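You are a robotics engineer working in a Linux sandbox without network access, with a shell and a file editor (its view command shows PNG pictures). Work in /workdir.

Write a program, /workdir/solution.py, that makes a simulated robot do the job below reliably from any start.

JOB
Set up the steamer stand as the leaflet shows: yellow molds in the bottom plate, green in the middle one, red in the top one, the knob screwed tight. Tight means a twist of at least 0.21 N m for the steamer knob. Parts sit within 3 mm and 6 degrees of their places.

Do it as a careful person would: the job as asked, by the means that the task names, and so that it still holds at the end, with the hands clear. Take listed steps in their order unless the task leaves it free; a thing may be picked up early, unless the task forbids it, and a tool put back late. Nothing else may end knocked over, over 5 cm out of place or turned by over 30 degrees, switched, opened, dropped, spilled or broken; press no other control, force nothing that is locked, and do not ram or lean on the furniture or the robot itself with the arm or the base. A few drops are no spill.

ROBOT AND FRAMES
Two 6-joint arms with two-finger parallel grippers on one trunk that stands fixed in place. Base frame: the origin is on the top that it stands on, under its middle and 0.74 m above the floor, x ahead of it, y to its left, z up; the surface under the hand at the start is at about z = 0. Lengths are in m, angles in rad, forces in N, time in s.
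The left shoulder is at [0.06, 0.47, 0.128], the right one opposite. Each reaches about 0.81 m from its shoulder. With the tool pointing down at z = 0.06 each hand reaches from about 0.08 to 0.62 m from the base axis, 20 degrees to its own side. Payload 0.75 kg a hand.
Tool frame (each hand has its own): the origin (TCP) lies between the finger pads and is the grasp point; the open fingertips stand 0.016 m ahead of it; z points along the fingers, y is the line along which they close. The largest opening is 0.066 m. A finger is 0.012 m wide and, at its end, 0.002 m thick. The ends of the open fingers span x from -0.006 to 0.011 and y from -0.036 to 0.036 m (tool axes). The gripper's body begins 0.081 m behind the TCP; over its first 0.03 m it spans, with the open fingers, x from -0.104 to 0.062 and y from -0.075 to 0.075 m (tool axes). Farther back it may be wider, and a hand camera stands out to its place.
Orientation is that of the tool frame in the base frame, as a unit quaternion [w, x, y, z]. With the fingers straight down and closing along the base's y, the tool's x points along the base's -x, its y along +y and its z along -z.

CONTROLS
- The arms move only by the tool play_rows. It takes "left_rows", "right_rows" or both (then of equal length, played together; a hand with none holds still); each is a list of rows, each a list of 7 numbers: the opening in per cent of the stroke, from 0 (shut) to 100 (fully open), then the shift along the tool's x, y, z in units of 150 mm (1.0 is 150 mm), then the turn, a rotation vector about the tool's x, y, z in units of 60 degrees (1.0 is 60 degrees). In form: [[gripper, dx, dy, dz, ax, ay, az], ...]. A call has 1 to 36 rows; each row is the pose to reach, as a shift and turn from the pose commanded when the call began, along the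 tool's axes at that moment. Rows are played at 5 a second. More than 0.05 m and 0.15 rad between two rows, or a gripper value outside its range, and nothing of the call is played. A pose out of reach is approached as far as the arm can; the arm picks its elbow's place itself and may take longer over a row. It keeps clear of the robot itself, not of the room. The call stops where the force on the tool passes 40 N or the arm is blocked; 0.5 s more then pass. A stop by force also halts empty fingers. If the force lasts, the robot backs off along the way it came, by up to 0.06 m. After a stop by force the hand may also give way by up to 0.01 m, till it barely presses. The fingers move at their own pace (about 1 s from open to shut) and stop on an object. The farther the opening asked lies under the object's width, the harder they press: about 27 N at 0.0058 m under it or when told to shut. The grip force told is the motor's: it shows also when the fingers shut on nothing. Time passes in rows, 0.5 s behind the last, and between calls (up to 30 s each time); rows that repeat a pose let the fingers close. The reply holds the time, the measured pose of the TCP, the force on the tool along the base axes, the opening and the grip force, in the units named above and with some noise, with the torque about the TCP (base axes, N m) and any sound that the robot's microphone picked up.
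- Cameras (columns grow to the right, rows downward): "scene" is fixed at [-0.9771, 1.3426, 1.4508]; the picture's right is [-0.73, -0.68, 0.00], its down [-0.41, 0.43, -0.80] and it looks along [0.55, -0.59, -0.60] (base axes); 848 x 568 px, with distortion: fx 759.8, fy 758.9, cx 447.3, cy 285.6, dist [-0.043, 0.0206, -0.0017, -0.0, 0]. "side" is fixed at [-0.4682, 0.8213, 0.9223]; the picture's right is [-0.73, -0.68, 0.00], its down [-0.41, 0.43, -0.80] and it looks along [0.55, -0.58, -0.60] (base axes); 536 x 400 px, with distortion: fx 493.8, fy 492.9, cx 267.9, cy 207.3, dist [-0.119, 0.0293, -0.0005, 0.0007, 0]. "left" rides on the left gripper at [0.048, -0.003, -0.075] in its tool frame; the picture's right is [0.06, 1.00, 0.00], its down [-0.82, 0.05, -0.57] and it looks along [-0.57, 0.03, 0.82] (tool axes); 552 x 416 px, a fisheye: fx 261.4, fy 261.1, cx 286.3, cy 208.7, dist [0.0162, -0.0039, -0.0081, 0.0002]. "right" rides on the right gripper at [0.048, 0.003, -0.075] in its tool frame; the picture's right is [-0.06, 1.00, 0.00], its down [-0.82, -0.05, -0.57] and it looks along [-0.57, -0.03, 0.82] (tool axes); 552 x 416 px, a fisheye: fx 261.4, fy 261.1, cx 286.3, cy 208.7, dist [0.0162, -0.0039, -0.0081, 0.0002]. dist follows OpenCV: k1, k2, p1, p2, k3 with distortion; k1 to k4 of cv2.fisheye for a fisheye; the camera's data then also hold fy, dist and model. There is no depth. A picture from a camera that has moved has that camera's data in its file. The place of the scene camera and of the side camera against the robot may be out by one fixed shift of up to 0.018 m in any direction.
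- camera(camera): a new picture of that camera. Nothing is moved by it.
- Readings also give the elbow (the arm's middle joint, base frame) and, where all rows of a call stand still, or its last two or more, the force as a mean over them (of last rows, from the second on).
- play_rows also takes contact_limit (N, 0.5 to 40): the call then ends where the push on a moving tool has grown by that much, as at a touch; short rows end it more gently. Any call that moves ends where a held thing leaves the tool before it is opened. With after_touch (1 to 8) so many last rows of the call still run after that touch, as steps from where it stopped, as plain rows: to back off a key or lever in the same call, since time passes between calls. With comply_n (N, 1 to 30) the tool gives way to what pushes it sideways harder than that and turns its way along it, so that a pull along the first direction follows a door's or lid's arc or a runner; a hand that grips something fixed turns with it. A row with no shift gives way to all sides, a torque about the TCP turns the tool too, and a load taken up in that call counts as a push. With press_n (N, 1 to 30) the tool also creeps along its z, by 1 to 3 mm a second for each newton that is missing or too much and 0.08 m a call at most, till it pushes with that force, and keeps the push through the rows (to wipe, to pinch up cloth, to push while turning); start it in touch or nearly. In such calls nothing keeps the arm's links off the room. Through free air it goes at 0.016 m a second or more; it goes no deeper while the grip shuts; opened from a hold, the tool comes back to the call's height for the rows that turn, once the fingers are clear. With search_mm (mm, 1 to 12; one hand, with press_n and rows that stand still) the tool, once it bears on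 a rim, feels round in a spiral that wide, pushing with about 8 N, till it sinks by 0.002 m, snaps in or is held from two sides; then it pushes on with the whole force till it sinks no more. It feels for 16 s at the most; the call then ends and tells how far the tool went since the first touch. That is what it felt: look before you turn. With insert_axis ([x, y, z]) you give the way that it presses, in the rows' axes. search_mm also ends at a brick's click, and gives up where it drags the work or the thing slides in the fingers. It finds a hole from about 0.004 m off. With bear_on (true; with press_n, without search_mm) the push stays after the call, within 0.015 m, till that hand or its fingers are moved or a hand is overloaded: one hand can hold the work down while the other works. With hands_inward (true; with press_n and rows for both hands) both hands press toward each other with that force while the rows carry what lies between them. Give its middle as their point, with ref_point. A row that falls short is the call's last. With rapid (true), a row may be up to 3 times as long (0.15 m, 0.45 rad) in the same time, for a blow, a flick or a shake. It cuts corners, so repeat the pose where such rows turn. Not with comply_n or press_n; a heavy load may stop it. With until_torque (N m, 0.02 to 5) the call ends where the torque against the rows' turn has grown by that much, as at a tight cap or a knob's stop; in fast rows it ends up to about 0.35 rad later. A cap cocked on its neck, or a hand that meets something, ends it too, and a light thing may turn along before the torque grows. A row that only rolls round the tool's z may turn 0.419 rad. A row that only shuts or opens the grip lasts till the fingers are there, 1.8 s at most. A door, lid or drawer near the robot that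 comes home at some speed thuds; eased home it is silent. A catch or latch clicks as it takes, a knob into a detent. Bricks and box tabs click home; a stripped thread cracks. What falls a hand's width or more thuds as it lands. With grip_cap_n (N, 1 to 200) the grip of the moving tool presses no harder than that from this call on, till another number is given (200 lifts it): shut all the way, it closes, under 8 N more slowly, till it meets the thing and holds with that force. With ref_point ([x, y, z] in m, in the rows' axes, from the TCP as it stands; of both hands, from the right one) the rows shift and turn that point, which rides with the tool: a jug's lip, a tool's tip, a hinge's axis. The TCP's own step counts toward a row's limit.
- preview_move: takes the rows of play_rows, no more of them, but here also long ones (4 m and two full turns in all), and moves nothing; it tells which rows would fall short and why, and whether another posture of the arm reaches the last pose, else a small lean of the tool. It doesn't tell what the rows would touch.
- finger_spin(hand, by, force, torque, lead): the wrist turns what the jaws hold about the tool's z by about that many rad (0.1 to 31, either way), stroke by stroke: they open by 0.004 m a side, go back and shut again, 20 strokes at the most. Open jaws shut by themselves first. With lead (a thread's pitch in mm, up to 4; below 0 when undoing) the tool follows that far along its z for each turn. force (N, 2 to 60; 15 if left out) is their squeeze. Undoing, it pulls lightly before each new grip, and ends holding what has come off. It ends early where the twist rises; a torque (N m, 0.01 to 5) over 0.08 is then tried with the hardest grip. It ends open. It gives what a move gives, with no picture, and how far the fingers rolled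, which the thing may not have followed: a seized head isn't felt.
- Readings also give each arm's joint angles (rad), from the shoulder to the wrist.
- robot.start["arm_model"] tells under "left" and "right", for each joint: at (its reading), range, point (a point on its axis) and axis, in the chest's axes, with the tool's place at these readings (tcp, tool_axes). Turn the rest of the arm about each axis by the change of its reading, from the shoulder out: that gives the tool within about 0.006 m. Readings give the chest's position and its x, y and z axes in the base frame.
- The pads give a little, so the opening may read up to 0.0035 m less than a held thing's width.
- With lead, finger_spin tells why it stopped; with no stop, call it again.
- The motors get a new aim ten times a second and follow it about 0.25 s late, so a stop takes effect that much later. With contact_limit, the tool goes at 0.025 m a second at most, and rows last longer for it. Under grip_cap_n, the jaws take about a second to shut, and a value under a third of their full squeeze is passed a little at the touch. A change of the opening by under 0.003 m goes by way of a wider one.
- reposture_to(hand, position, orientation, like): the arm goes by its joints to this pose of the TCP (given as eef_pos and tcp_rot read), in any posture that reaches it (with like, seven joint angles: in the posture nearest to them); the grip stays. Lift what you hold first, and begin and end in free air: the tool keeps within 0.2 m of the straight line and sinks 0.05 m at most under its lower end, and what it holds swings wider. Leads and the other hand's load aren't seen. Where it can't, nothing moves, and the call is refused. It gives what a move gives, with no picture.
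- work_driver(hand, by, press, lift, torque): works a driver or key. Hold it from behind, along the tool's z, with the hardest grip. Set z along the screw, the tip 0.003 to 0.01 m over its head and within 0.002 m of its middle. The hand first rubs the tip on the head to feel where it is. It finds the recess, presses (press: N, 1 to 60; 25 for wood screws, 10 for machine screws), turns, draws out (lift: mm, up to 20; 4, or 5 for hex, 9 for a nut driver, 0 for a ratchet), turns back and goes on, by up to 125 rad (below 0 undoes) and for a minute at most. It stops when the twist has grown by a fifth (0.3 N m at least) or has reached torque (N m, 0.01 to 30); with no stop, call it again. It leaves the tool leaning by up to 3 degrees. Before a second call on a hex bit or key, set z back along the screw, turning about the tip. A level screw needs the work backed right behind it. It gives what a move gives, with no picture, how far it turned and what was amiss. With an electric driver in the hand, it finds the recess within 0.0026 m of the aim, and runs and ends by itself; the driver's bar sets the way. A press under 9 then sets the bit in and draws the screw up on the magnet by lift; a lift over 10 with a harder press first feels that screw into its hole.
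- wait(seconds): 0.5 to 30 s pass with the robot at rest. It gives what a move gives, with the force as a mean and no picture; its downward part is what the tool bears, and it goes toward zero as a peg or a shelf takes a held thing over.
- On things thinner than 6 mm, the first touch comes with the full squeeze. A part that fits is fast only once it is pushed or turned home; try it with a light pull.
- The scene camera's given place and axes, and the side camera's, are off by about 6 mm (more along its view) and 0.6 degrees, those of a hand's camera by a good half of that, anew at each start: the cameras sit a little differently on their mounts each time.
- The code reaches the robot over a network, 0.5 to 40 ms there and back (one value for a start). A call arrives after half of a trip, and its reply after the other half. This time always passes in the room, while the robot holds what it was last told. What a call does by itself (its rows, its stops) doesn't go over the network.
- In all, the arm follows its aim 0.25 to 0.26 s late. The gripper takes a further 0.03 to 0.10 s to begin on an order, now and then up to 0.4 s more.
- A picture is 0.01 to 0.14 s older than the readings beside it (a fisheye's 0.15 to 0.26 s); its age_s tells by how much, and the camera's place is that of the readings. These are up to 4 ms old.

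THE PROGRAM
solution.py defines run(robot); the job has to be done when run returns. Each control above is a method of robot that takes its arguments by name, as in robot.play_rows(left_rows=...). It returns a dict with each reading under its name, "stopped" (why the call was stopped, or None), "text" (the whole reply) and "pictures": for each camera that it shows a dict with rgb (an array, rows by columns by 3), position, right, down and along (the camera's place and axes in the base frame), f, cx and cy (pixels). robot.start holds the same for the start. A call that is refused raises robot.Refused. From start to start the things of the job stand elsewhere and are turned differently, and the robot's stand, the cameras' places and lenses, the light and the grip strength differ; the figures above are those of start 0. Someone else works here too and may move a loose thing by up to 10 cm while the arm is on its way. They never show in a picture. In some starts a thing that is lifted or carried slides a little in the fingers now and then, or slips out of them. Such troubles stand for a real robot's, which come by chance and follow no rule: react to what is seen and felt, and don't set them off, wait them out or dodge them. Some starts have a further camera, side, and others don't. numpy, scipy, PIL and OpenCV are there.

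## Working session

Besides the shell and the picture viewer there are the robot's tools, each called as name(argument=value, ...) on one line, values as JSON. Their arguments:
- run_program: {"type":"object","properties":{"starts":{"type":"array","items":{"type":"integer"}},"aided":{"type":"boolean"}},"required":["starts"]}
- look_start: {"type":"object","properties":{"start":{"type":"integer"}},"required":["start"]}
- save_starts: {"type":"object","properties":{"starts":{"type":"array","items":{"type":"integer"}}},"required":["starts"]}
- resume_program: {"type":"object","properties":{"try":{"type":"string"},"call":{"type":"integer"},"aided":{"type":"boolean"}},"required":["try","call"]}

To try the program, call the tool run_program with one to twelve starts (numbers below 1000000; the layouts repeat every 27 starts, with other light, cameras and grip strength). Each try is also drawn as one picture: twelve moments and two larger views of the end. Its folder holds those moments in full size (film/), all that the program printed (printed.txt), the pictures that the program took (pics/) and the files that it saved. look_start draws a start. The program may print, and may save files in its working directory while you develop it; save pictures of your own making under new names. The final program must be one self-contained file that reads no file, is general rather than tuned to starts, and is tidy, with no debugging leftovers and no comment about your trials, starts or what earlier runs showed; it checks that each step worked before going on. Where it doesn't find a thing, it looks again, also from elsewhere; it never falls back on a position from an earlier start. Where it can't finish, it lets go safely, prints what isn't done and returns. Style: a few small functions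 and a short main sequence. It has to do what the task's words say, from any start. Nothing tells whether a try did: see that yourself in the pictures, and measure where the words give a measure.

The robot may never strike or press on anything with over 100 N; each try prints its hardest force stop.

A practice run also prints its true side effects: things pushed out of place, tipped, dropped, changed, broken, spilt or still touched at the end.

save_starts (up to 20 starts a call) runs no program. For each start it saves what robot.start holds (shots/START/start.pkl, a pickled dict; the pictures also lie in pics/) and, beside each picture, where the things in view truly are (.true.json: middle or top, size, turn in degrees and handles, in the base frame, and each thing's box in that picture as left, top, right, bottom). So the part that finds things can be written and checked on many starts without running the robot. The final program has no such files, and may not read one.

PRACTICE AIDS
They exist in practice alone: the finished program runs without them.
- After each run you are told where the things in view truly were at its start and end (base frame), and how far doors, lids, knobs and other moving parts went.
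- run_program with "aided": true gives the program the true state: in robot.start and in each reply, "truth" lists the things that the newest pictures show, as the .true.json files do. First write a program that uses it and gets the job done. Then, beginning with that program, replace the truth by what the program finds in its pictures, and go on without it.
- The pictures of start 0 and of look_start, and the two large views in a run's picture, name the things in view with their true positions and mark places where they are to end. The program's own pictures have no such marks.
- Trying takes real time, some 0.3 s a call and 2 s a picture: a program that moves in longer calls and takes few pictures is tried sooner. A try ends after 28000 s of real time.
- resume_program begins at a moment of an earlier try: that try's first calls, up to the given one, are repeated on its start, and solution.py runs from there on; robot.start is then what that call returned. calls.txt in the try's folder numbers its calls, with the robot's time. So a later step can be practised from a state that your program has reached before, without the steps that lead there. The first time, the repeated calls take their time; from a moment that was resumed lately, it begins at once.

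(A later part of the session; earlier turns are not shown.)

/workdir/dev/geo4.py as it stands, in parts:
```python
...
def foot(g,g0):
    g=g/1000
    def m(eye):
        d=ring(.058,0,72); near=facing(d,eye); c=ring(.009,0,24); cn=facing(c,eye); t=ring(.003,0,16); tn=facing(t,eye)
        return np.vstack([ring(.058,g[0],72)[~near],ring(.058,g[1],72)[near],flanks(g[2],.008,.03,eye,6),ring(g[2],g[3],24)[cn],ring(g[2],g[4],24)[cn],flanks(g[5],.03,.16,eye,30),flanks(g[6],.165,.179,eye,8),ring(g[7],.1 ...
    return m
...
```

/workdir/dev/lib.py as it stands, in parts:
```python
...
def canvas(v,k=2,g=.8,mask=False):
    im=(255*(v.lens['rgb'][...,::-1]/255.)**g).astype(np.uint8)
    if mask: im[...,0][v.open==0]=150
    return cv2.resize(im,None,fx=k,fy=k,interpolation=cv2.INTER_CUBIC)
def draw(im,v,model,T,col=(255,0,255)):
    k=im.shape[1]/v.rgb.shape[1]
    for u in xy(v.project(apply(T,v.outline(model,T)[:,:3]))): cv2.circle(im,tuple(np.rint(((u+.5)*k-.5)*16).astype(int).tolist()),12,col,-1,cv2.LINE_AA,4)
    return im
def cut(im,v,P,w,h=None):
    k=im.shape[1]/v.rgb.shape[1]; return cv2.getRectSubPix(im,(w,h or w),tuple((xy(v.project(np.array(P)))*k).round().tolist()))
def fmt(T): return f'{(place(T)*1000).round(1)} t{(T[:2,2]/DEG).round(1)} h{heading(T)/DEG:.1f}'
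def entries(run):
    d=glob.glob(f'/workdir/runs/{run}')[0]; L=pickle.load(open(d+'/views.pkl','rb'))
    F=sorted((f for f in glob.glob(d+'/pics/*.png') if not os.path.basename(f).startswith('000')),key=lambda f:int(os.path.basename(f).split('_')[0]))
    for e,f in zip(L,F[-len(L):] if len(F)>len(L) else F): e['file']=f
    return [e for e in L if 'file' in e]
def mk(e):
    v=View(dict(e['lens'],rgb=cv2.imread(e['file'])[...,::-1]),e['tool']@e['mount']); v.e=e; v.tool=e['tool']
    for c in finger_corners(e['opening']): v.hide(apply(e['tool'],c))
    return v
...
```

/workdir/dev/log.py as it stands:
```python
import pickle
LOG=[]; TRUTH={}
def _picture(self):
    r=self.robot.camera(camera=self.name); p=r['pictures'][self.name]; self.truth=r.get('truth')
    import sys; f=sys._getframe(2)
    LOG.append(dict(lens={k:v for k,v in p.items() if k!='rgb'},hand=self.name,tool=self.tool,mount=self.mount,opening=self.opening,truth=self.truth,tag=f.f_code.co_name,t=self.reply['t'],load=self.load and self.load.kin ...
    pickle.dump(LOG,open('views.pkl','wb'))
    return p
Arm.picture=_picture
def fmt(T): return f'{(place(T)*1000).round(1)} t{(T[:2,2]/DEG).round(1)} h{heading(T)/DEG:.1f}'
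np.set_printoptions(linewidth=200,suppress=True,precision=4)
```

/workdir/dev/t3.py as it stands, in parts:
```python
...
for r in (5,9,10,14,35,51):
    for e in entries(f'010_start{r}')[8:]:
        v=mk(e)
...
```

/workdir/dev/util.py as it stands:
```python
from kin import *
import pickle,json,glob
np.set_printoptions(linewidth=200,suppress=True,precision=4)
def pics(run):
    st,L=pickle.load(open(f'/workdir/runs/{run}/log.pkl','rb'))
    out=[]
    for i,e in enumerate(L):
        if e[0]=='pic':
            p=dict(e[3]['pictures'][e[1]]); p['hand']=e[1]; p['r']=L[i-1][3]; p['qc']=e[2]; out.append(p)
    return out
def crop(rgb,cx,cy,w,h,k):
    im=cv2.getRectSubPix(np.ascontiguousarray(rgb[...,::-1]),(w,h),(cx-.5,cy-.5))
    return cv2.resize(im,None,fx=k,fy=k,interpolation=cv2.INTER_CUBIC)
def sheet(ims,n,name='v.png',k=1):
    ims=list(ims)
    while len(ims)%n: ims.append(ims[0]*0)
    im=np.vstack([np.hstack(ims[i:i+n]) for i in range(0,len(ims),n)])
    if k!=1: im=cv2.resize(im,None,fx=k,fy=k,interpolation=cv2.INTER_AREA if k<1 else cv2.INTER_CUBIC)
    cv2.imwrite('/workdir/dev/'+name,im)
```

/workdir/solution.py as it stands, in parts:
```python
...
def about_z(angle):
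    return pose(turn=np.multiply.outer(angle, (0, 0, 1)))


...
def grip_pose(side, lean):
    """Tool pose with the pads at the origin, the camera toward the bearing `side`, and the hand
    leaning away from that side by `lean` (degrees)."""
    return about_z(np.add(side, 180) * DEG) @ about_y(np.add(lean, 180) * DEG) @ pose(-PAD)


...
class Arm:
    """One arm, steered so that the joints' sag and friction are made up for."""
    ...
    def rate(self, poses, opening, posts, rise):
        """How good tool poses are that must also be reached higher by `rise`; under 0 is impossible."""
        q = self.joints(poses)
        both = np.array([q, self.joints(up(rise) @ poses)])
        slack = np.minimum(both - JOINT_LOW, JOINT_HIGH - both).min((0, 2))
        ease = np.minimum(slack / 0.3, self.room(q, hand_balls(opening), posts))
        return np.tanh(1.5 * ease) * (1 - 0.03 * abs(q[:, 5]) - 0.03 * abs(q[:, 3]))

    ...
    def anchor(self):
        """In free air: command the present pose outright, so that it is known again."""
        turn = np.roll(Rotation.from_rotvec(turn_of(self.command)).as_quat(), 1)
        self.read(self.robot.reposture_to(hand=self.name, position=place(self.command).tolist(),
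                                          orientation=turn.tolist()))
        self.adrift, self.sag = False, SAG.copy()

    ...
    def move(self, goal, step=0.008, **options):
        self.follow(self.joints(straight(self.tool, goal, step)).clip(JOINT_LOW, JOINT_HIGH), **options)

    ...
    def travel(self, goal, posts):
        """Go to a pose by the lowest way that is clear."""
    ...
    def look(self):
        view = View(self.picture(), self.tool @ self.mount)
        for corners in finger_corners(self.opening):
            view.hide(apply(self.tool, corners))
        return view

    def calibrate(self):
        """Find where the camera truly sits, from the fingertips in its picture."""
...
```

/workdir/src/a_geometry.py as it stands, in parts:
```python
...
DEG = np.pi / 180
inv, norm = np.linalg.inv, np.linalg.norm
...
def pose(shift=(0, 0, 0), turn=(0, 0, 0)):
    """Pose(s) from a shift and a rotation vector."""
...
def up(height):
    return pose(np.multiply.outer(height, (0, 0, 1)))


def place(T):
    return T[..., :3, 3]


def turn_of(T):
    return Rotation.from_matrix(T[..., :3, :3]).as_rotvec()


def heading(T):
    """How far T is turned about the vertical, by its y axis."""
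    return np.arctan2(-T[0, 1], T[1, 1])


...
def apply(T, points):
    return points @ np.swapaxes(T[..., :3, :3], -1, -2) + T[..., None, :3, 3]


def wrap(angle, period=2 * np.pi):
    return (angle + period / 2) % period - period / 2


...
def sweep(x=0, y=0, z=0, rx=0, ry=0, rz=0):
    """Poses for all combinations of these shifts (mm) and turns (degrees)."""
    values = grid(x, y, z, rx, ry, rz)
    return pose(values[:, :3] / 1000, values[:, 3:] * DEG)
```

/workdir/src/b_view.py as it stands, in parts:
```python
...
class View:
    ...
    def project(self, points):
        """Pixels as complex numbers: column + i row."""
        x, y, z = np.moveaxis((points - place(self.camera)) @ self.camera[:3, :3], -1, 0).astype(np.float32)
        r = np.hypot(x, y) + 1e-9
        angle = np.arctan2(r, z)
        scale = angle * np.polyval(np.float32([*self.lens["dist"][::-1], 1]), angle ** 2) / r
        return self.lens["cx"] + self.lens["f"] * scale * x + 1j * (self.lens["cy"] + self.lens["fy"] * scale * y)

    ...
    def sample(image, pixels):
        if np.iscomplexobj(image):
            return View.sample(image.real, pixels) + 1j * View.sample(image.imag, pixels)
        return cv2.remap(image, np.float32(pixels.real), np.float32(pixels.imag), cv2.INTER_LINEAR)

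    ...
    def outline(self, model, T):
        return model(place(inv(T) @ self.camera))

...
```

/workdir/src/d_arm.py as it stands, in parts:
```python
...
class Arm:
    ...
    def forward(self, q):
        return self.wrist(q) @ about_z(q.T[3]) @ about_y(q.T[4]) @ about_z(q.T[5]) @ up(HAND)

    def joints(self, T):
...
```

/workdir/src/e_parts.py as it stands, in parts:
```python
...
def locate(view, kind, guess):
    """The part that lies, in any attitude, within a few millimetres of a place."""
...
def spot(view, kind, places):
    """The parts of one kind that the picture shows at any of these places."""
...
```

View /workdir/dev/v.png

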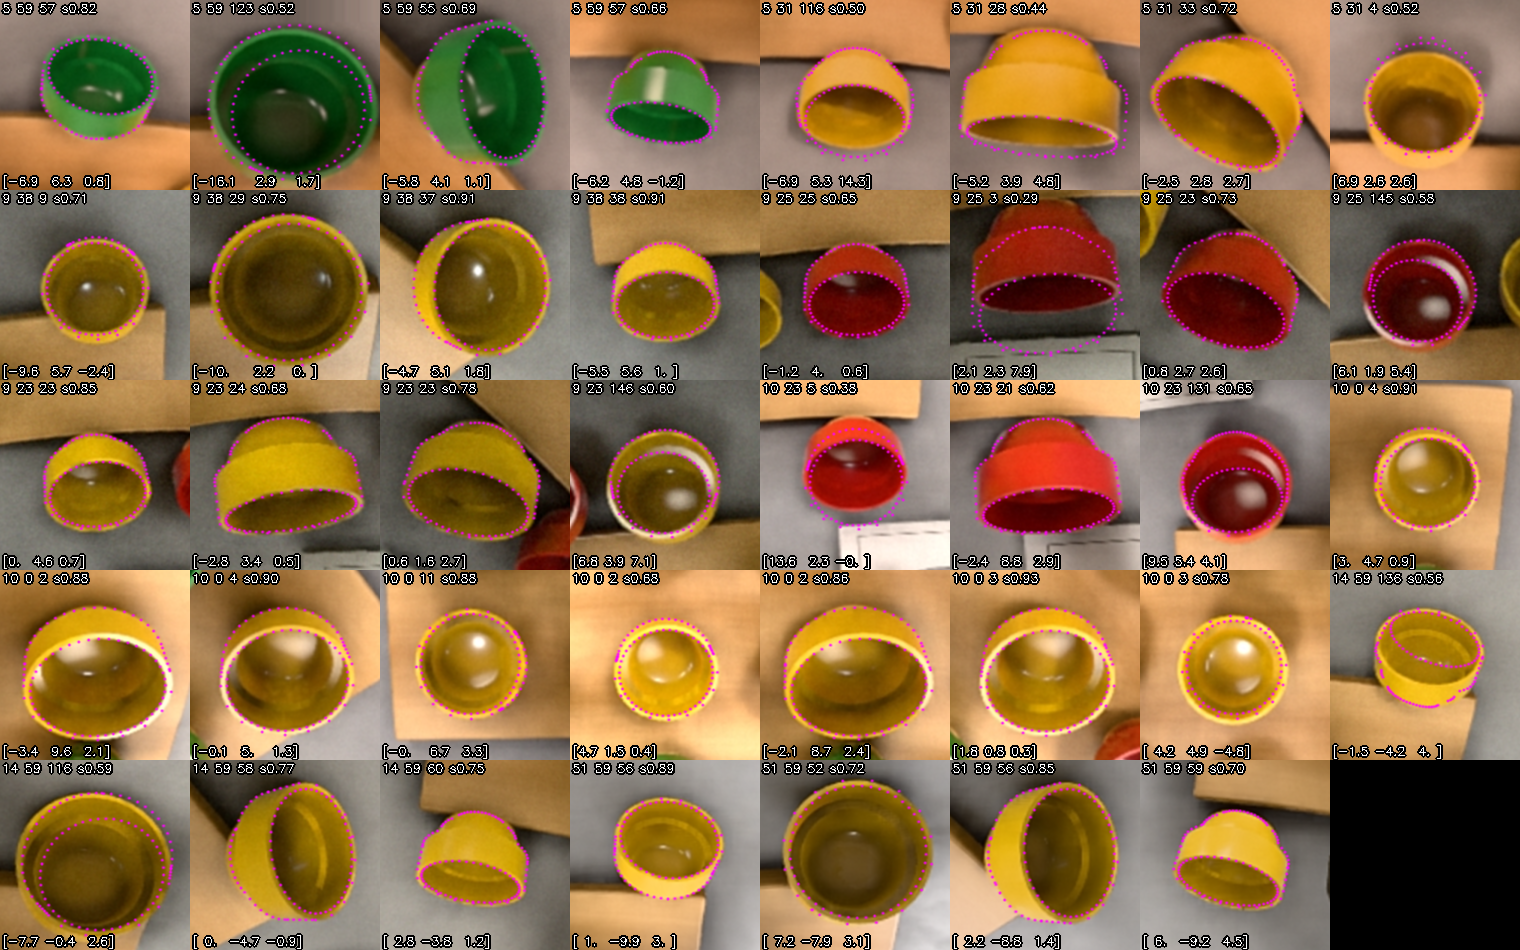

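```bash
cd /workdir/dev; cat > t5.py <<'EOF'
from lib import *
import sys
from scipy.optimize import least_squares
def error(e):
    v=mk(e); P=[p for p in spot(v,PLATE,up(.011)@sweep(range(80,530,4),range(0,560,4))) if p.support>.8]
    T=[t for t in e['truth'] if t['name']=='steamer plate']; out=[]
    for p in P:
        t=min(T,key=lambda t:norm(t['centre'][:2]-p.pose[:2,3]),default=None)
        if not t or t['tilt'] or norm(t['centre'][:2]-p.pose[:2,3])>.05: continue
        h=heading(p.pose); h+=wrap(t['yaw']*DEG-h,30*DEG)
        out.append(pose((*t['centre'][:2],.013),(0,0,h))@inv(p.pose)@e['tool'])
    return out
if __name__=='__main__':
  for r in sys.argv[1:]:
    for e in entries(r)[1:4]:
        o=error(e)
        if o: print(r,(place(e['tool'])*1000).round(),'dp',(np.mean([place(t)-place(e['tool']) for t in o],0)*1000).round(1),'rot',(np.mean([turn_of(t@inv(e['tool'])) for t in o],0)/DEG).round(1),len(o),(place(e['mount'])*1000).round(1))
EOF
python3 t5.py 010_start{5,9,10,14,35,51}
```

```text
010_start5 [275. 117. 247.] dp [ 3.1 -1.3  0. ] rot [ 1.9 -3.7 -1.9] 2 [ 52.7  -0.4 -77.1]
010_start5 [244. 280. 251.] dp [4.4 1.7 1.4] rot [ 2.6 -3.4 -2.5] 3 [ 52.7  -0.4 -77.1]
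010_start5 [384. 279. 250.] dp [-0.3 -0.2  1.6] rot [ 3.3 -3.  -1.9] 1 [ 52.7  -0.4 -77.1]
010_start9 [273. 116. 250.] dp [-7.  -2.4  3.5] rot [-3.9  3.5  2.9] 1 [ 47.6  -1.  -74.2]
010_start9 [243. 281. 250.] dp [-8.6 -4.9  2.6] rot [-5.1  2.8  3.3] 3 [ 47.6  -1.  -74.2]
010_start9 [383. 281. 250.] dp [-5.9 -3.7  2.3] rot [-5.3  1.1  3.3] 2 [ 47.6  -1.  -74.2]
010_start10 [275. 117. 248.] dp [-9.1 -2.7 15.3] rot [-4.   1.2  1.9] 1 [ 48.8  -1.  -71.3]
010_start10 [244. 281. 252.] dp [-4.  -4.   2.6] rot [-3.1 -0.2  2.6] 2 [ 48.8  -1.  -71.3]
010_start10 [384. 281. 248.] dp [-1.7 -2.3  0.6] rot [-3.  -1.   2.6] 1 [ 48.8  -1.  -71.3]
010_start14 [274. 118. 248.] dp [2.9 6.1 1.4] rot [1.4 1.4 1.8] 1 [ 42.6  -5.9 -69.2]
010_start14 [242. 281. 252.] dp [1.1 5.  1.5] rot [1.  1.7 1.7] 2 [ 42.6  -5.9 -69.2]
010_start14 [384. 280. 250.] dp [2.2 2.7 0.1] rot [0.9 2.6 1.6] 1 [ 42.6  -5.9 -69.2]
010_start35 [275. 118. 247.] dp [ 6.5  0.2 -0.9] rot [ 2.4 -2.8 -3.5] 1 [ 45.3  -6.2 -74.9]
010_start35 [243. 280. 251.] dp [11.8 -0.6  0.6] rot [ 3.8 -0.9 -3.9] 1 [ 45.3  -6.2 -74.9]
010_start35 [385. 281. 250.] dp [2.6 1.7 1.6] rot [ 3.6 -1.4 -3.9] 2 [ 45.3  -6.2 -74.9]
010_start51 [273. 118. 248.] dp [2.4 6.5 3.3] rot [0.5 3.6 1.4] 2 [ 51.7  -5.6 -82.1]
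010_start51 [242. 280. 251.] dp [-2.   4.8  1.9] rot [-0.4  3.2  1.2] 3 [ 51.7  -5.6 -82.1]
010_start51 [385. 281. 250.] dp [-1.6  2.6  0.8] rot [-1.2  3.1  1.5] 3 [ 51.7  -5.6 -82.1]
```

```bash
cd /workdir; cat > dev/exp6.py <<'EOF'
def run(robot):
    L=Arm(robot,'left')
    T0=robot.start['truth']; foot=[t for t in T0 if 'foot' in t['name']][0]['centre']
    P=[t['centre'] for t in T0 if t['name']=='steamer plate' and not t['tilt']]; P.sort(key=lambda p:p[1]-p[0]/3)
    posts=np.array([(0,0,9,.055),(0,0,.055,.12),(0,0,.035,2),(.06,.47,.1,.15),(*foot[:2],.004,.181)]+[(9.5+z/2,0,9,z+.03) for z in np.arange(0,.25,.03)])
    L.move(up(.03)@L.tool); L.anchor(); L.calibrate()
    G=[(P[0],s,0,.13) for s in range(-30,330,20)]+[(P[0],s,-25,.11) for s in range(310,-50,-40)]+[(P[0],s,25,.11) for s in range(-20,320,40)]
    for p in P[1:]: G+=[(p,s,l,.12) for s,l in((90,0),(180,0),(180,-30),(180,25),(270,0))]
    G+=[(P[0],140,0,z) for z in (.09,.17,.24,.13)]
    for p,side,lean,h in G:
        g=pose((*p[:2],h))@about_z(side*DEG)@pose((max(0,-lean)*.002,0,0))@grip_pose(0,lean)
        if L.rate(g[None],.066,posts,0)[0]>.1:
            try: L.travel(g,posts); L.look()
            except Trouble as e: print(e)
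EOF
cat src/[a-d]_*.py dev/log.py dev/exp6.py > solution.py
```

```text
(no output)
```

run_program(starts=[9,5], aided=true)

```text
start 9: the program ran to its end; ended at 134 s after 97 calls; force stops 0; side effects: none; picture: runs/011_start9/film.png
truly, at the start (base frame, m): steamer foot middle [0.319, -0.005, 0.091], turned 71.0 degrees; steamer plate middle [0.222, 0.427, 0.033], turned 3.0 degrees; batter mold middle [0.196, -0.145, 0.019], turned -53.0 degrees; batter mold middle [0.316, -0.289, 0.024], turned -91.0 degrees; batter mold middle [0.443, -0.217, 0.018], turned -93.0 degrees; steamer plate middle [0.282, 0.252, 0.033], turned -86.0 degrees; batter mold middle [0.246, -0.221, 0.024], turned -91.0 degrees; batter mold middle [0.317, -0.155, 0.024], turned -91.0 degrees; batter mold middle [0.386, -0.289, 0.024], turned -91.0 degrees; steamer plate middle [0.406, 0.335, 0.033], turned -26.0 degrees; batter mold middle [0.246, -0.288, 0.024], turned -91.0 degrees; batter mold middle [0.316, -0.222, 0.024], turned -91.0 degrees; batter mold middle [0.442, -0.161, 0.018], turned -7.0 degrees; steamer knob middle [0.315, -0.36, 0.028], turned -91.0 degrees; steamer mold board middle [0.316, -0.255, 0.005], turned -91.0 degrees; steamer plate board middle [0.341, 0.33, 0.005], turned -86.0 degrees
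truly, at the end (base frame, m): steamer foot middle [0.319, -0.005, 0.091], turned 71.0 degrees; steamer plate middle [0.222, 0.427, 0.033], turned 3.0 degrees; batter mold middle [0.196, -0.145, 0.019], turned -53.0 degrees; batter mold middle [0.316, -0.289, 0.024], turned -91.0 degrees; batter mold middle [0.443, -0.217, 0.018], turned -93.0 degrees; steamer plate middle [0.282, 0.252, 0.033], turned -86.0 degrees; batter mold middle [0.246, -0.221, 0.024], turned -91.0 degrees; batter mold middle [0.317, -0.155, 0.024], turned -91.0 degrees; batter mold middle [0.386, -0.289, 0.024], turned -91.0 degrees; steamer plate middle [0.406, 0.335, 0.033], turned -26.0 degrees; batter mold middle [0.246, -0.288, 0.024], turned -91.0 degrees; batter mold middle [0.316, -0.222, 0.024], turned -91.0 degrees; batter mold middle [0.442, -0.161, 0.018], turned -7.0 degrees; steamer knob middle [0.315, -0.36, 0.028], turned -91.0 degrees; steamer plate board middle [0.341, 0.33, 0.005], turned -86.0 degrees; steamer mold board middle [0.316, -0.255, 0.005], turned -91.0 degrees

start 5: the program ran to its end; ended at 137 s after 99 calls; force stops 0; side effects: none; picture: runs/011_start5/film.png
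truly, at the start (base frame, m): steamer foot middle [0.303, 0.082, 0.091], turned 51.0 degrees; steamer plate middle [0.276, 0.444, 0.033], turned -90.0 degrees; batter mold middle [0.248, -0.098, 0.024], turned -90.0 degrees; batter mold middle [0.319, -0.232, 0.024], turned -90.0 degrees; batter mold middle [0.441, -0.16, 0.018], turned -81.0 degrees; steamer plate middle [0.276, 0.296, 0.033], turned -90.0 degrees; batter mold middle [0.194, -0.158, 0.018], turned 21.0 degrees; batter mold middle [0.318, -0.098, 0.024], turned -90.0 degrees; batter mold middle [0.405, -0.229, 0.024], turned 109.0 degrees; steamer plate middle [0.406, 0.37, 0.033], turned -30.0 degrees; batter mold middle [0.249, -0.232, 0.024], turned -90.0 degrees; batter mold middle [0.318, -0.165, 0.024], turned -90.0 degrees; batter mold middle [0.388, -0.098, 0.024], turned -90.0 degrees; steamer knob middle [0.319, -0.303, 0.028], turned -90.0 degrees; steamer mold board middle [0.319, -0.198, 0.005], turned -90.0 degrees; steamer plate board middle [0.34, 0.37, 0.005], turned -90.0 degrees
truly, at the end (base frame, m): steamer foot middle [0.303, 0.082, 0.091], turned 51.0 degrees; steamer plate middle [0.276, 0.444, 0.033], turned -90.0 degrees; batter mold middle [0.248, -0.098, 0.024], turned -90.0 degrees; batter mold middle [0.319, -0.232, 0.024], turned -90.0 degrees; batter mold middle [0.441, -0.16, 0.018], turned -81.0 degrees; steamer plate middle [0.276, 0.296, 0.033], turned -90.0 degrees; batter mold middle [0.194, -0.158, 0.018], turned 21.0 degrees; batter mold middle [0.318, -0.098, 0.024], turned -90.0 degrees; batter mold middle [0.405, -0.229, 0.024], turned 109.0 degrees; steamer plate middle [0.406, 0.37, 0.033], turned -30.0 degrees; batter mold middle [0.249, -0.232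, 0.024], turned -90.0 degrees; batter mold middle [0.318, -0.165, 0.024], turned -90.0 degrees; batter mold middle [0.388, -0.098, 0.024], turned -90.0 degrees; steamer knob middle [0.319, -0.303, 0.028], turned -90.0 degrees; steamer plate board middle [0.34, 0.37, 0.005], turned -90.0 degrees; steamer mold board middle [0.319, -0.198, 0.005], turned -90.0 degrees
```

```bash
cd /workdir/dev; cat > t6.py <<'EOF'
from t5 import *
r=sys.argv[1]; a=Arm.__new__(Arm); a.shoulder=np.array([.06,.47,.128]); D=[]
for e in entries(r)[1:]:
    o=error(e)
    if not o: continue
    t=min(o,key=lambda t:norm(place(t)-place(e['tool']))); D.append((e['tool'],t))
    print(a.joints(e['tool']).round(1),'dp',((place(t)-place(e['tool']))*1000).round(1),'rotW',(turn_of(t@inv(e['tool']))/DEG).round(1),'rotT',(turn_of(inv(e['tool'])@t)/DEG).round(1))
pickle.dump(D,open(f'err{r}.pkl','wb'))
EOF
python3 t6.py 011_start9 > o1 & python3 t6.py 011_start5 > o2; wait; cat o1; head -18 o2
```

```text
[-0.8 -0.1  2.   0.   1.3  2.9] dp [-6.4 -5.   1.6] rotW [-4.9  2.5  5.2] rotT [-5.5  0.3 -5.2]
[-0.8 -0.1  2.  -0.   1.2  2.5] dp [-6.8 -4.6  1.4] rotW [-5.   2.2  5.2] rotT [-5.3 -1.3 -5.2]
[-0.8 -0.1  2.   0.   1.3  2.2] dp [-6.7 -4.4  1.2] rotW [-5.   2.2  5.3] rotT [-4.5 -3.  -5.3]
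[-0.8 -0.1  2.  -0.   1.3  1.8] dp [-6.2 -4.7  1.6] rotW [-5.   2.2  5.1] rotT [-3.2 -4.4 -5.1]
[-0.8 -0.1  2.   0.   1.3  1.5] dp [-6.3 -4.4  1.5] rotW [-4.9  2.3  5. ] rotT [-1.4 -5.2 -5. ]
[-0.8 -0.1  2.   0.   1.3  1.1] dp [-7.  -4.4  1.5] rotW [-4.9  2.   5.2] rotT [ 0.2 -5.3 -5.2]
[-0.8 -0.1  2.  -0.   1.3  0.8] dp [-6.6 -4.   1.7] rotW [-4.9  2.1  5.1] rotT [ 2.1 -4.9 -5.1]
[-0.8 -0.1  2.   0.   1.3  0.4] dp [-6.2 -4.5  1.6] rotW [-4.7  2.3  5.1] rotT [ 3.8 -3.6 -5.2]
[-0.8 -0.1  2.  -0.   1.3  0.1] dp [-6.6 -4.   1.8] rotW [-4.5  2.4  5.1] rotT [ 4.7 -2.  -5.1]
[-0.8 -0.1  2.   0.   1.3 -0.3] dp [-5.7 -4.2  1.5] rotW [-4.7  2.5  5.1] rotT [ 5.3 -0.2 -5.1]
[-0.8 -0.1  2.  -0.   1.3 -0.6] dp [-5.6 -4.4  1.7] rotW [-4.6  2.7  5.2] rotT [ 5.   1.8 -5.2]
[-0.8 -0.1  2.   0.   1.3 -0.9] dp [-5.5 -4.4  1.3] rotW [-4.7  2.8  5.2] rotT [ 4.1  3.6 -5.2]
[-0.8 -0.1  2.  -0.   1.3 -1.3] dp [-5.6 -4.9  1.8] rotW [-4.7  2.6  5.2] rotT [ 2.8  4.6 -5.2]
[-0.8 -0.1  2.   0.   1.3 -1.6] dp [-5.8 -4.6  1.4] rotW [-4.8  2.7  5.2] rotT [ 0.9  5.4 -5.2]
[-0.8 -0.1  2.   0.   1.3 -2. ] dp [-6.2 -4.9  1.5] rotW [-4.7  2.6  5.3] rotT [-0.9  5.3 -5.3]
[-0.8 -0.1  2.  -0.   1.3 -2.3] dp [-6.7 -5.5  1.5] rotW [-4.8  2.4  5.1] rotT [-2.4  4.8 -5.1]
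[-0.8 -0.1  2.   0.   1.3 -2.7] dp [-6.8 -4.4  2.5] rotW [-5.2  2.6  5.3] rotT [-4.3  4.  -5.3]
[-1.   0.3  1.7  0.2  1.6 -2.6] dp [-9.7 -1.6 -3.3] rotW [-4.1  3.1  5.2] rotT [-5.   4.1 -3.4]
[-1.2  0.1  1.9  0.4  1.4 -2.2] dp [-10.9   1.3  -5.3] rotW [-3.7  4.   5.3] rotT [-2.9  5.4 -4.6]
[-1.2 -0.2  2.3  0.5  1.1 -1.6] dp [-10.9   2.6  -5.5] rotW [-3.6  4.6  5.2] rotT [ 0.3  5.1 -5.9]
[-1.  -0.5  2.5  0.3  0.8 -0.6] dp [-6.9  0.2 -0.9] rotW [-4.9  3.8  5.2] rotT [ 3.3  0.8 -7.4]
[-0.5 -0.5  2.4 -0.4  0.9  1. ] dp [ 1.2 -1.6  6.4] rotW [-5.   1.4  6.3] rotT [ 0.  -4.2 -7. ]
[-0.3 -0.2  2.2 -0.5  1.2  1.8] dp [ 3.8 -3.7  7.2] rotW [-4.6  0.6  6.6] rotT [-3.7 -4.5 -5.5]
[-0.4  0.1  1.9 -0.3  1.4  2.3] dp [ 2.2 -5.8  5.8] rotW [-4.5  1.1  6.2] rotT [-5.6 -3.2 -4.2]
[-0.6  0.3  1.6 -0.2  1.6  2.7] dp [-2.6 -6.1  3.2] rotW [-4.5  1.7  5.6] rotT [-6.6 -0.9 -3.1]
[-0.9 -0.3  2.3  0.3  0.8  2.3] dp [-7.   1.2 -1.4] rotW [-5.2  3.7  5.2] rotT [-3.3 -1.7 -7.3]
[-1.1 -0.1  2.2  0.5  1.1  1.5] dp [-11.2   2.3  -5.9] rotW [-4.7  3.3  5.1] rotT [-0.8 -4.7 -6. ]
[-1.   0.1  2.   0.4  1.4  0.9] dp [-11.7   0.4  -5.4] rotW [-4.5  2.7  5.1] rotT [ 2.2 -5.2 -4.6]
[-0.9  0.2  1.8  0.2  1.6  0.4] dp [-9.7 -2.5 -3.3] rotW [-4.2  2.   5. ] rotT [ 4.6 -3.8 -3.4]
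[-0.8  0.2  1.7 -0.   1.6 -0.1] dp [-6.4 -5.7  0.7] rotW [-4.   1.6  5.3] rotT [ 6.  -1.4 -3. ]
[-0.6  0.2  1.8 -0.2  1.5 -0.6] dp [-2.1 -7.1  3.2] rotW [-3.8  1.8  5.5] rotT [ 5.8  1.9 -3.3]
[-0.5  0.   2.  -0.4  1.3 -1. ] dp [ 2.1 -5.5  6.8] rotW [-4.1  1.8  6.1] rotT [ 4.4  4.  -4.7]
[-0.5 -0.2  2.2 -0.5  1.  -1.6] dp [ 3.4 -3.2  7.9] rotW [-4.6  1.9  6.1] rotT [ 1.6  4.8 -6. ]
[-0.7 -0.3  2.4 -0.2  0.7 -2.6] dp [-0.1 -0.3  5.4] rotW [-5.3  2.5  5.5] rotT [-2.   3.4 -7.1]
[-0.4  0.1  1.8  0.   1.3  1.2] dp [-1.1 -4.2  0.6] rotW [-5.1  0.9  5.3] rotT [ 0.9 -5.1 -5.3]
[-0.4  0.1  1.8 -0.   1.3 -0.4] dp [-2.3 -3.1  1.8] rotW [-5.3  0.6  5.2] rotT [ 5.3  0.6 -5.2]
[-0.6 -0.3  2.3  0.4  0.8 -0.9] dp [-6.2  0.6 -3. ] rotW [-5.7  2.1  5.3] rotT [ 2.3  2.1 -7.4]
[-0.3  0.4  1.4 -0.1  1.7 -0.3] dp [ 0.5 -4.   1. ] rotW [-4.3  0.3  4.9] rotT [ 6.   0.4 -2.6]
[-0.4  0.1  1.8  0.   1.3 -1.9] dp [-2.1 -3.7  0.8] rotW [-5.3  0.9  5.2] rotT [-0.9  5.3 -5.2]
[-0.3 -0.6  2.4 -0.   1.3  1.3] dp [-3.2 -9.4  0.9] rotW [-5.8 -0.3  5.3] rotT [-0.3 -5.7 -5.3]
[-0.3 -0.6  2.4  0.   1.3 -0.3] dp [-2.6 -9.6  0.4] rotW [-5.4 -0.1  5.1] rotT [ 5.4 -0.1 -5.2]
[-0.2 -0.3  2.2 -0.1  1.6 -0.2] dp [ -0.5 -10.3  -0.9] rotW [-4.  -0.5  5.6] rotT [ 6.  -0.5 -3.5]
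[-0.2 -0.6  2.4  0.   1.3 -1.8] dp [ -2.2 -10.1   0.1] rotW [-5.5 -0.1  4.8] rotT [ 0.1  5.4 -4.9]
[-0.8 -0.   2.1  0.   1.1 -0.1] dp [-5.2 -3.6  1.4] rotW [-4.6  2.3  5.8] rotT [ 5.1 -1.2 -5.8]
[-0.8 -0.1  1.9  0.   1.4 -0.1] dp [-6.7 -4.   1.1] rotW [-5.   2.6  4.5] rotT [ 5.5 -1.2 -4.5]
[-0.8 -0.1  1.7  0.   1.6 -0.1] dp [-3.7 -2.4  5.1] rotW [-5.4  3.6  3.2] rotT [ 6.5 -0.7 -3.2]
[-0.8 -0.1  2.  -0.   1.3 -0.1] dp [-5.9 -4.2  1.7] rotW [-4.7  2.4  5.1] rotT [ 5.1 -1.2 -5. ]
[-0.7 -0.2  2.1 -0.   1.2  2.6] dp [3.1 0.  0.1] rotW [ 3.2 -2.3 -3.5] rotT [3.6 1.7 3.5]
[-0.7 -0.2  2.1  0.   1.2  2.3] dp [3.6 0.4 1. ] rotW [ 2.7 -2.2 -3.4] rotT [2.3 2.6 3.4]
[-0.7 -0.2  2.1  0.   1.3  1.9] dp [3.9 0.3 1. ] rotW [ 2.5 -2.  -3.4] rotT [1.1 3.  3.4]
[-0.7 -0.2  2.1 -0.   1.3  1.6] dp [3.8 0.6 1. ] rotW [ 2.3 -2.2 -3.4] rotT [-0.2  3.2  3.4]
[-0.7 -0.2  2.1  0.   1.3  1.2] dp [3.9 0.3 1.1] rotW [ 2.3 -2.4 -3.4] rotT [-1.5  2.9  3.4]
[-0.7 -0.2  2.1 -0.   1.2  0.9] dp [3.7 0.5 1.4] rotW [ 2.1 -2.5 -3.6] rotT [-2.5  2.1  3.6]
[-0.7 -0.2  2.1  0.   1.3  0.5] dp [4.  0.2 1.4] rotW [ 2.3 -2.6 -3.6] rotT [-3.2  1.3  3.6]
[-0.7 -0.2  2.1  0.   1.3  0.2] dp [3.9 0.4 1.5] rotW [ 2.3 -2.6 -3.7] rotT [-3.5  0.1  3.7]
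[-0.7 -0.2  2.1 -0.   1.3 -0.1] dp [3.9 0.2 1.8] rotW [ 2.6 -2.8 -3.5] rotT [-3.6 -1.1  3.5]
[-0.7 -0.2  2.1  0.   1.3 -0.5] dp [ 3.7 -0.   1.8] rotW [ 2.6 -2.8 -4. ] rotT [-3.1 -2.4  4. ]
[-0.7 -0.2  2.1 -0.   1.2 -0.8] dp [3.7 0.5 2. ] rotW [ 2.8 -2.9 -3.5] rotT [-2.3 -3.3  3.5]
[-0.7 -0.2  2.1  0.   1.3 -1.2] dp [3.8 0.4 1.9] rotW [ 3.  -2.9 -3.4] rotT [-1.2 -4.   3.4]
[-0.7 -0.2  2.1 -0.   1.3 -1.5] dp [3.9 0.6 1.9] rotW [ 3.2 -2.7 -3.4] rotT [ 0.  -4.2  3.4]
[-0.7 -0.2  2.1  0.   1.3 -1.9] dp [3.9 0.2 1.7] rotW [ 3.3 -2.6 -3.3] rotT [ 1.3 -4.   3.3]
[-0.7 -0.2  2.1 -0.   1.3 -2.2] dp [3.5 0.2 1.5] rotW [ 3.4 -2.6 -3.3] rotT [ 2.5 -3.4  3.3]
[-0.7 -0.2  2.1  0.   1.3 -2.6] dp [3.8 0.2 1.5] rotW [ 3.4 -2.3 -3.4] rotT [ 3.3 -2.4  3.4]
[-0.7 -0.2  2.1 -0.   1.3 -2.9] dp [ 3.5 -0.2  0.6] rotW [ 3.5 -2.3 -3.4] rotT [ 4.  -1.2  3.4]
[-1.   0.1  1.8  0.2  1.5 -2.6] dp [ 4.4 -3.   3.5] rotW [ 1.8 -3.1 -3.2] rotT [ 4.1 -1.8  1.6]
```

```bash
cd /workdir/dev; cat > t7.py <<'EOF'
from lib import *
from scipy.optimize import least_squares
a=Arm.__new__(Arm); a.shoulder=np.array([.06,.47,.128])
for r in (9,5):
    D=pickle.load(open(f'err011_start{r}.pkl','rb')); A=np.array([d[0] for d in D]); B=np.array([d[1] for d in D]); q=a.joints(A)
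    print(pickle.load(open(f'../shots/{r}/start.pkl','rb'))['arm_model']['left']['point'][1])
    dq=(a.joints(B)-q)/DEG; print('mean',dq.mean(0).round(2),'sd',dq.std(0).round(2))
    def res(x):
        F=a.forward(q+x[:6])@pose(x[6:9],x[9:12]); return np.c_[(place(F)-place(B))*1000,turn_of(F@inv(B))/DEG*2]
    for n in (6,12):
        o=least_squares(lambda x:np.r_[res(np.r_[x,np.zeros(12-n)]).ravel(),x],np.zeros(n),loss='soft_l1'); R=res(np.r_[o.x,np.zeros(12-n)])
        print((o.x[:6]/DEG).round(2),(o.x[6:9]*1000).round(1),(o.x[9:]/DEG).round(2),'rms',np.sqrt((R**2).mean(0)).round(2))
    if r==9: print(np.c_[q,dq][16::2].round(1))
EOF
python3 t7.py
```

```text
[0.06, 0.47, 0.0]
mean [ 2.03 -1.32  1.29 -5.49 -1.45 -1.42] sd [0.38 0.3  0.32 0.31 0.37 0.42]
[ 1.89 -1.3   1.3  -5.37 -1.54 -1.61] [] [] rms [1.03 1.11 1.35 0.43 0.61 0.35]
[ 1.87 -1.13  1.61 -5.42 -2.01 -0.79] [ 0.   0.2 -2.6] [-0.23  0.07 -0.79] rms [0.88 0.98 1.19 0.43 0.46 0.35]
[[-0.8 -0.1  2.   0.   1.3 -2.7  2.2 -1.7  1.5 -5.9 -1.5 -1.3]
 [-1.2  0.1  1.9  0.4  1.4 -2.2  1.7 -1.   0.9 -5.8 -1.2 -1.7]
 [-1.  -0.5  2.5  0.3  0.8 -0.6  1.9 -1.6  1.1 -5.7 -1.1 -1.5]
 [-0.3 -0.2  2.2 -0.5  1.2  1.8  2.4 -1.5  1.6 -5.5 -1.7 -1.2]
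 [-0.6  0.3  1.6 -0.2  1.6  2.7  2.1 -1.2  1.6 -5.7 -1.8 -1.5]
 [-1.1 -0.1  2.2  0.5  1.1  1.5  1.3 -1.6  1.7 -5.2 -1.8 -2.3]
 [-0.9  0.2  1.8  0.2  1.6  0.4  1.6 -1.5  1.8 -5.2 -2.1 -1.9]
 [-0.6  0.2  1.8 -0.2  1.5 -0.6  1.9 -0.9  1.2 -5.2 -1.4 -1.3]
 [-0.5 -0.2  2.2 -0.5  1.  -1.6  2.3 -1.1  1.1 -5.6 -0.9 -1. ]
 [-0.4  0.1  1.8  0.   1.3  1.2  2.1 -0.7  0.9 -5.3 -1.3 -1.5]
 [-0.6 -0.3  2.3  0.4  0.8 -0.9  1.9 -1.1  0.9 -5.5 -1.  -1.7]
 [-0.4  0.1  1.8  0.   1.3 -1.9  2.2 -0.9  1.1 -5.6 -1.3 -1.2]
 [-0.3 -0.6  2.4  0.   1.3 -0.3  2.8 -1.3  0.8 -5.5 -0.9 -0.9]
 [-0.2 -0.6  2.4  0.   1.3 -1.8  2.8 -1.1  0.8 -5.5 -0.9 -0.7]
 [-0.8 -0.1  1.9  0.   1.4 -0.1  2.1 -1.5  1.6 -5.5 -1.7 -1.4]
 [-0.8 -0.1  2.  -0.   1.3 -0.1  1.9 -1.4  1.4 -5.3 -1.5 -1.5]]
[0.06, 0.47, 0.0]
mean [-2.15  0.2  -0.41  3.97  0.03  0.09] sd [0.58 0.42 0.33 0.56 0.42 0.74]
[-1.94  0.21 -0.43  3.72  0.    0.4 ] [] [] rms [0.81 0.64 0.52 0.93 0.77 0.4 ]
[-1.96  0.26 -0.55  3.75  0.18  0.19] [0.1 0.  0.4] [ 0.03 -0.46  0.19] rms [0.78 0.65 0.53 0.61 0.53 0.37]
```

```bash
cd /workdir/dev; cat > t8.py <<'EOF'
from lib import *
a=Arm.__new__(Arm); a.shoulder=np.array([.06,.47,.128])
OFF={9:[1.89,-1.3,1.3,-5.37,-1.54,-1.61],5:[-1.94,.21,-.43,3.72,0,.4]}; F={9:(.319,-.005,0),5:(.303,.082,0)}
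D=[]
for r in (9,5):
    for e in entries(f'010_start{r}')[1:4]+entries(f'011_start{r}')[1:]:
        e['tool']=a.forward(a.joints(e['tool'])+np.array(OFF[r])*DEG); v=mk(e); T=pose(F[r])
        if v.sample(v.open,v.project(apply(T,v.outline(foot_outline,T)[:,:3]))[None]).mean()<.8: continue
        p=locate(v,FOOT,T); D.append((v,p.pose))
        if __name__=='__main__': print(r,(place(v.camera)-F[r]).round(2),fmt(inv(T)@p.pose),round(p.support,2))
if __name__=='__main__':
  ims=[]
  for v,T in D[::max(1,len(D)//4)][:4]:
    im=draw(canvas(v,4,1),v,foot_outline,T); ims+=[np.hstack([cut(im,v,place(T@up(.015)),520,400),cut(im,v,place(T@up(.165)),240,400)])]
  sheet(ims,2)
EOF
python3 t8.py
```

```text
9 [-0.13  0.28  0.33] [0.1 0.7 1.4] t[-0.3  0.5] h-0.3 0.73
9 [-0.03  0.3   0.21] [-0.5 -2.1 -0.4] t[0.1 0.3] h-0.4 0.69
9 [-0.04  0.3   0.21] [ 0.3 -3.9 -0.9] t[0.1 0.9] h-0.6 0.67
9 [-0.06  0.3   0.21] [ 0.  -1.8  0.8] t[-0.1  0.6] h0.1 0.71
9 [-0.09  0.37  0.17] [-2.6 -3.4  0.4] t[0.5 0.3] h0.1 0.62
9 [0.   0.38 0.17] [-1.8  2.4  1. ] t[0.2 2.4] h0.1 0.67
9 [0.08 0.39 0.2 ] [-0.9  4.5  3.1] t[0.7 2.3] h0.2 0.7
9 [-0.11  0.47  0.2 ] [-2.8 -1.3 -2.5] t[0.  3.7] h-0.1 0.56
5 [-0.08  0.05  0.32] [-5.2  0.   3.6] t[-0.2  0.4] h-0.3 0.55
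5 [-0.11  0.2   0.33] [-2.2  1.   2.9] t[-0.1  0.8] h-0.2 0.69
5 [-0.01  0.26  0.22] [-0.3 -0.8  0.1] t[-0.4  0.5] h-0.2 0.68
5 [-0.02  0.26  0.22] [-0.6  0.1  0.6] t[-0.3  0.4] h0.4 0.73
5 [-0.04  0.26  0.22] [-1.1  0.3  0.9] t[-0.4  0.1] h0.1 0.72
5 [-0.07  0.34  0.17] [-2.  -0.7  1.4] t[0.8 0.6] h0.0 0.63
5 [0.11 0.33 0.21] [1.7 2.9 2.3] t[-0.4 -0.7] h-0.7 0.62
5 [-0.02  0.41  0.21] [ 0.3  0.8 -0.1] t[ 0.3 -0. ] h-0.0 0.73
```

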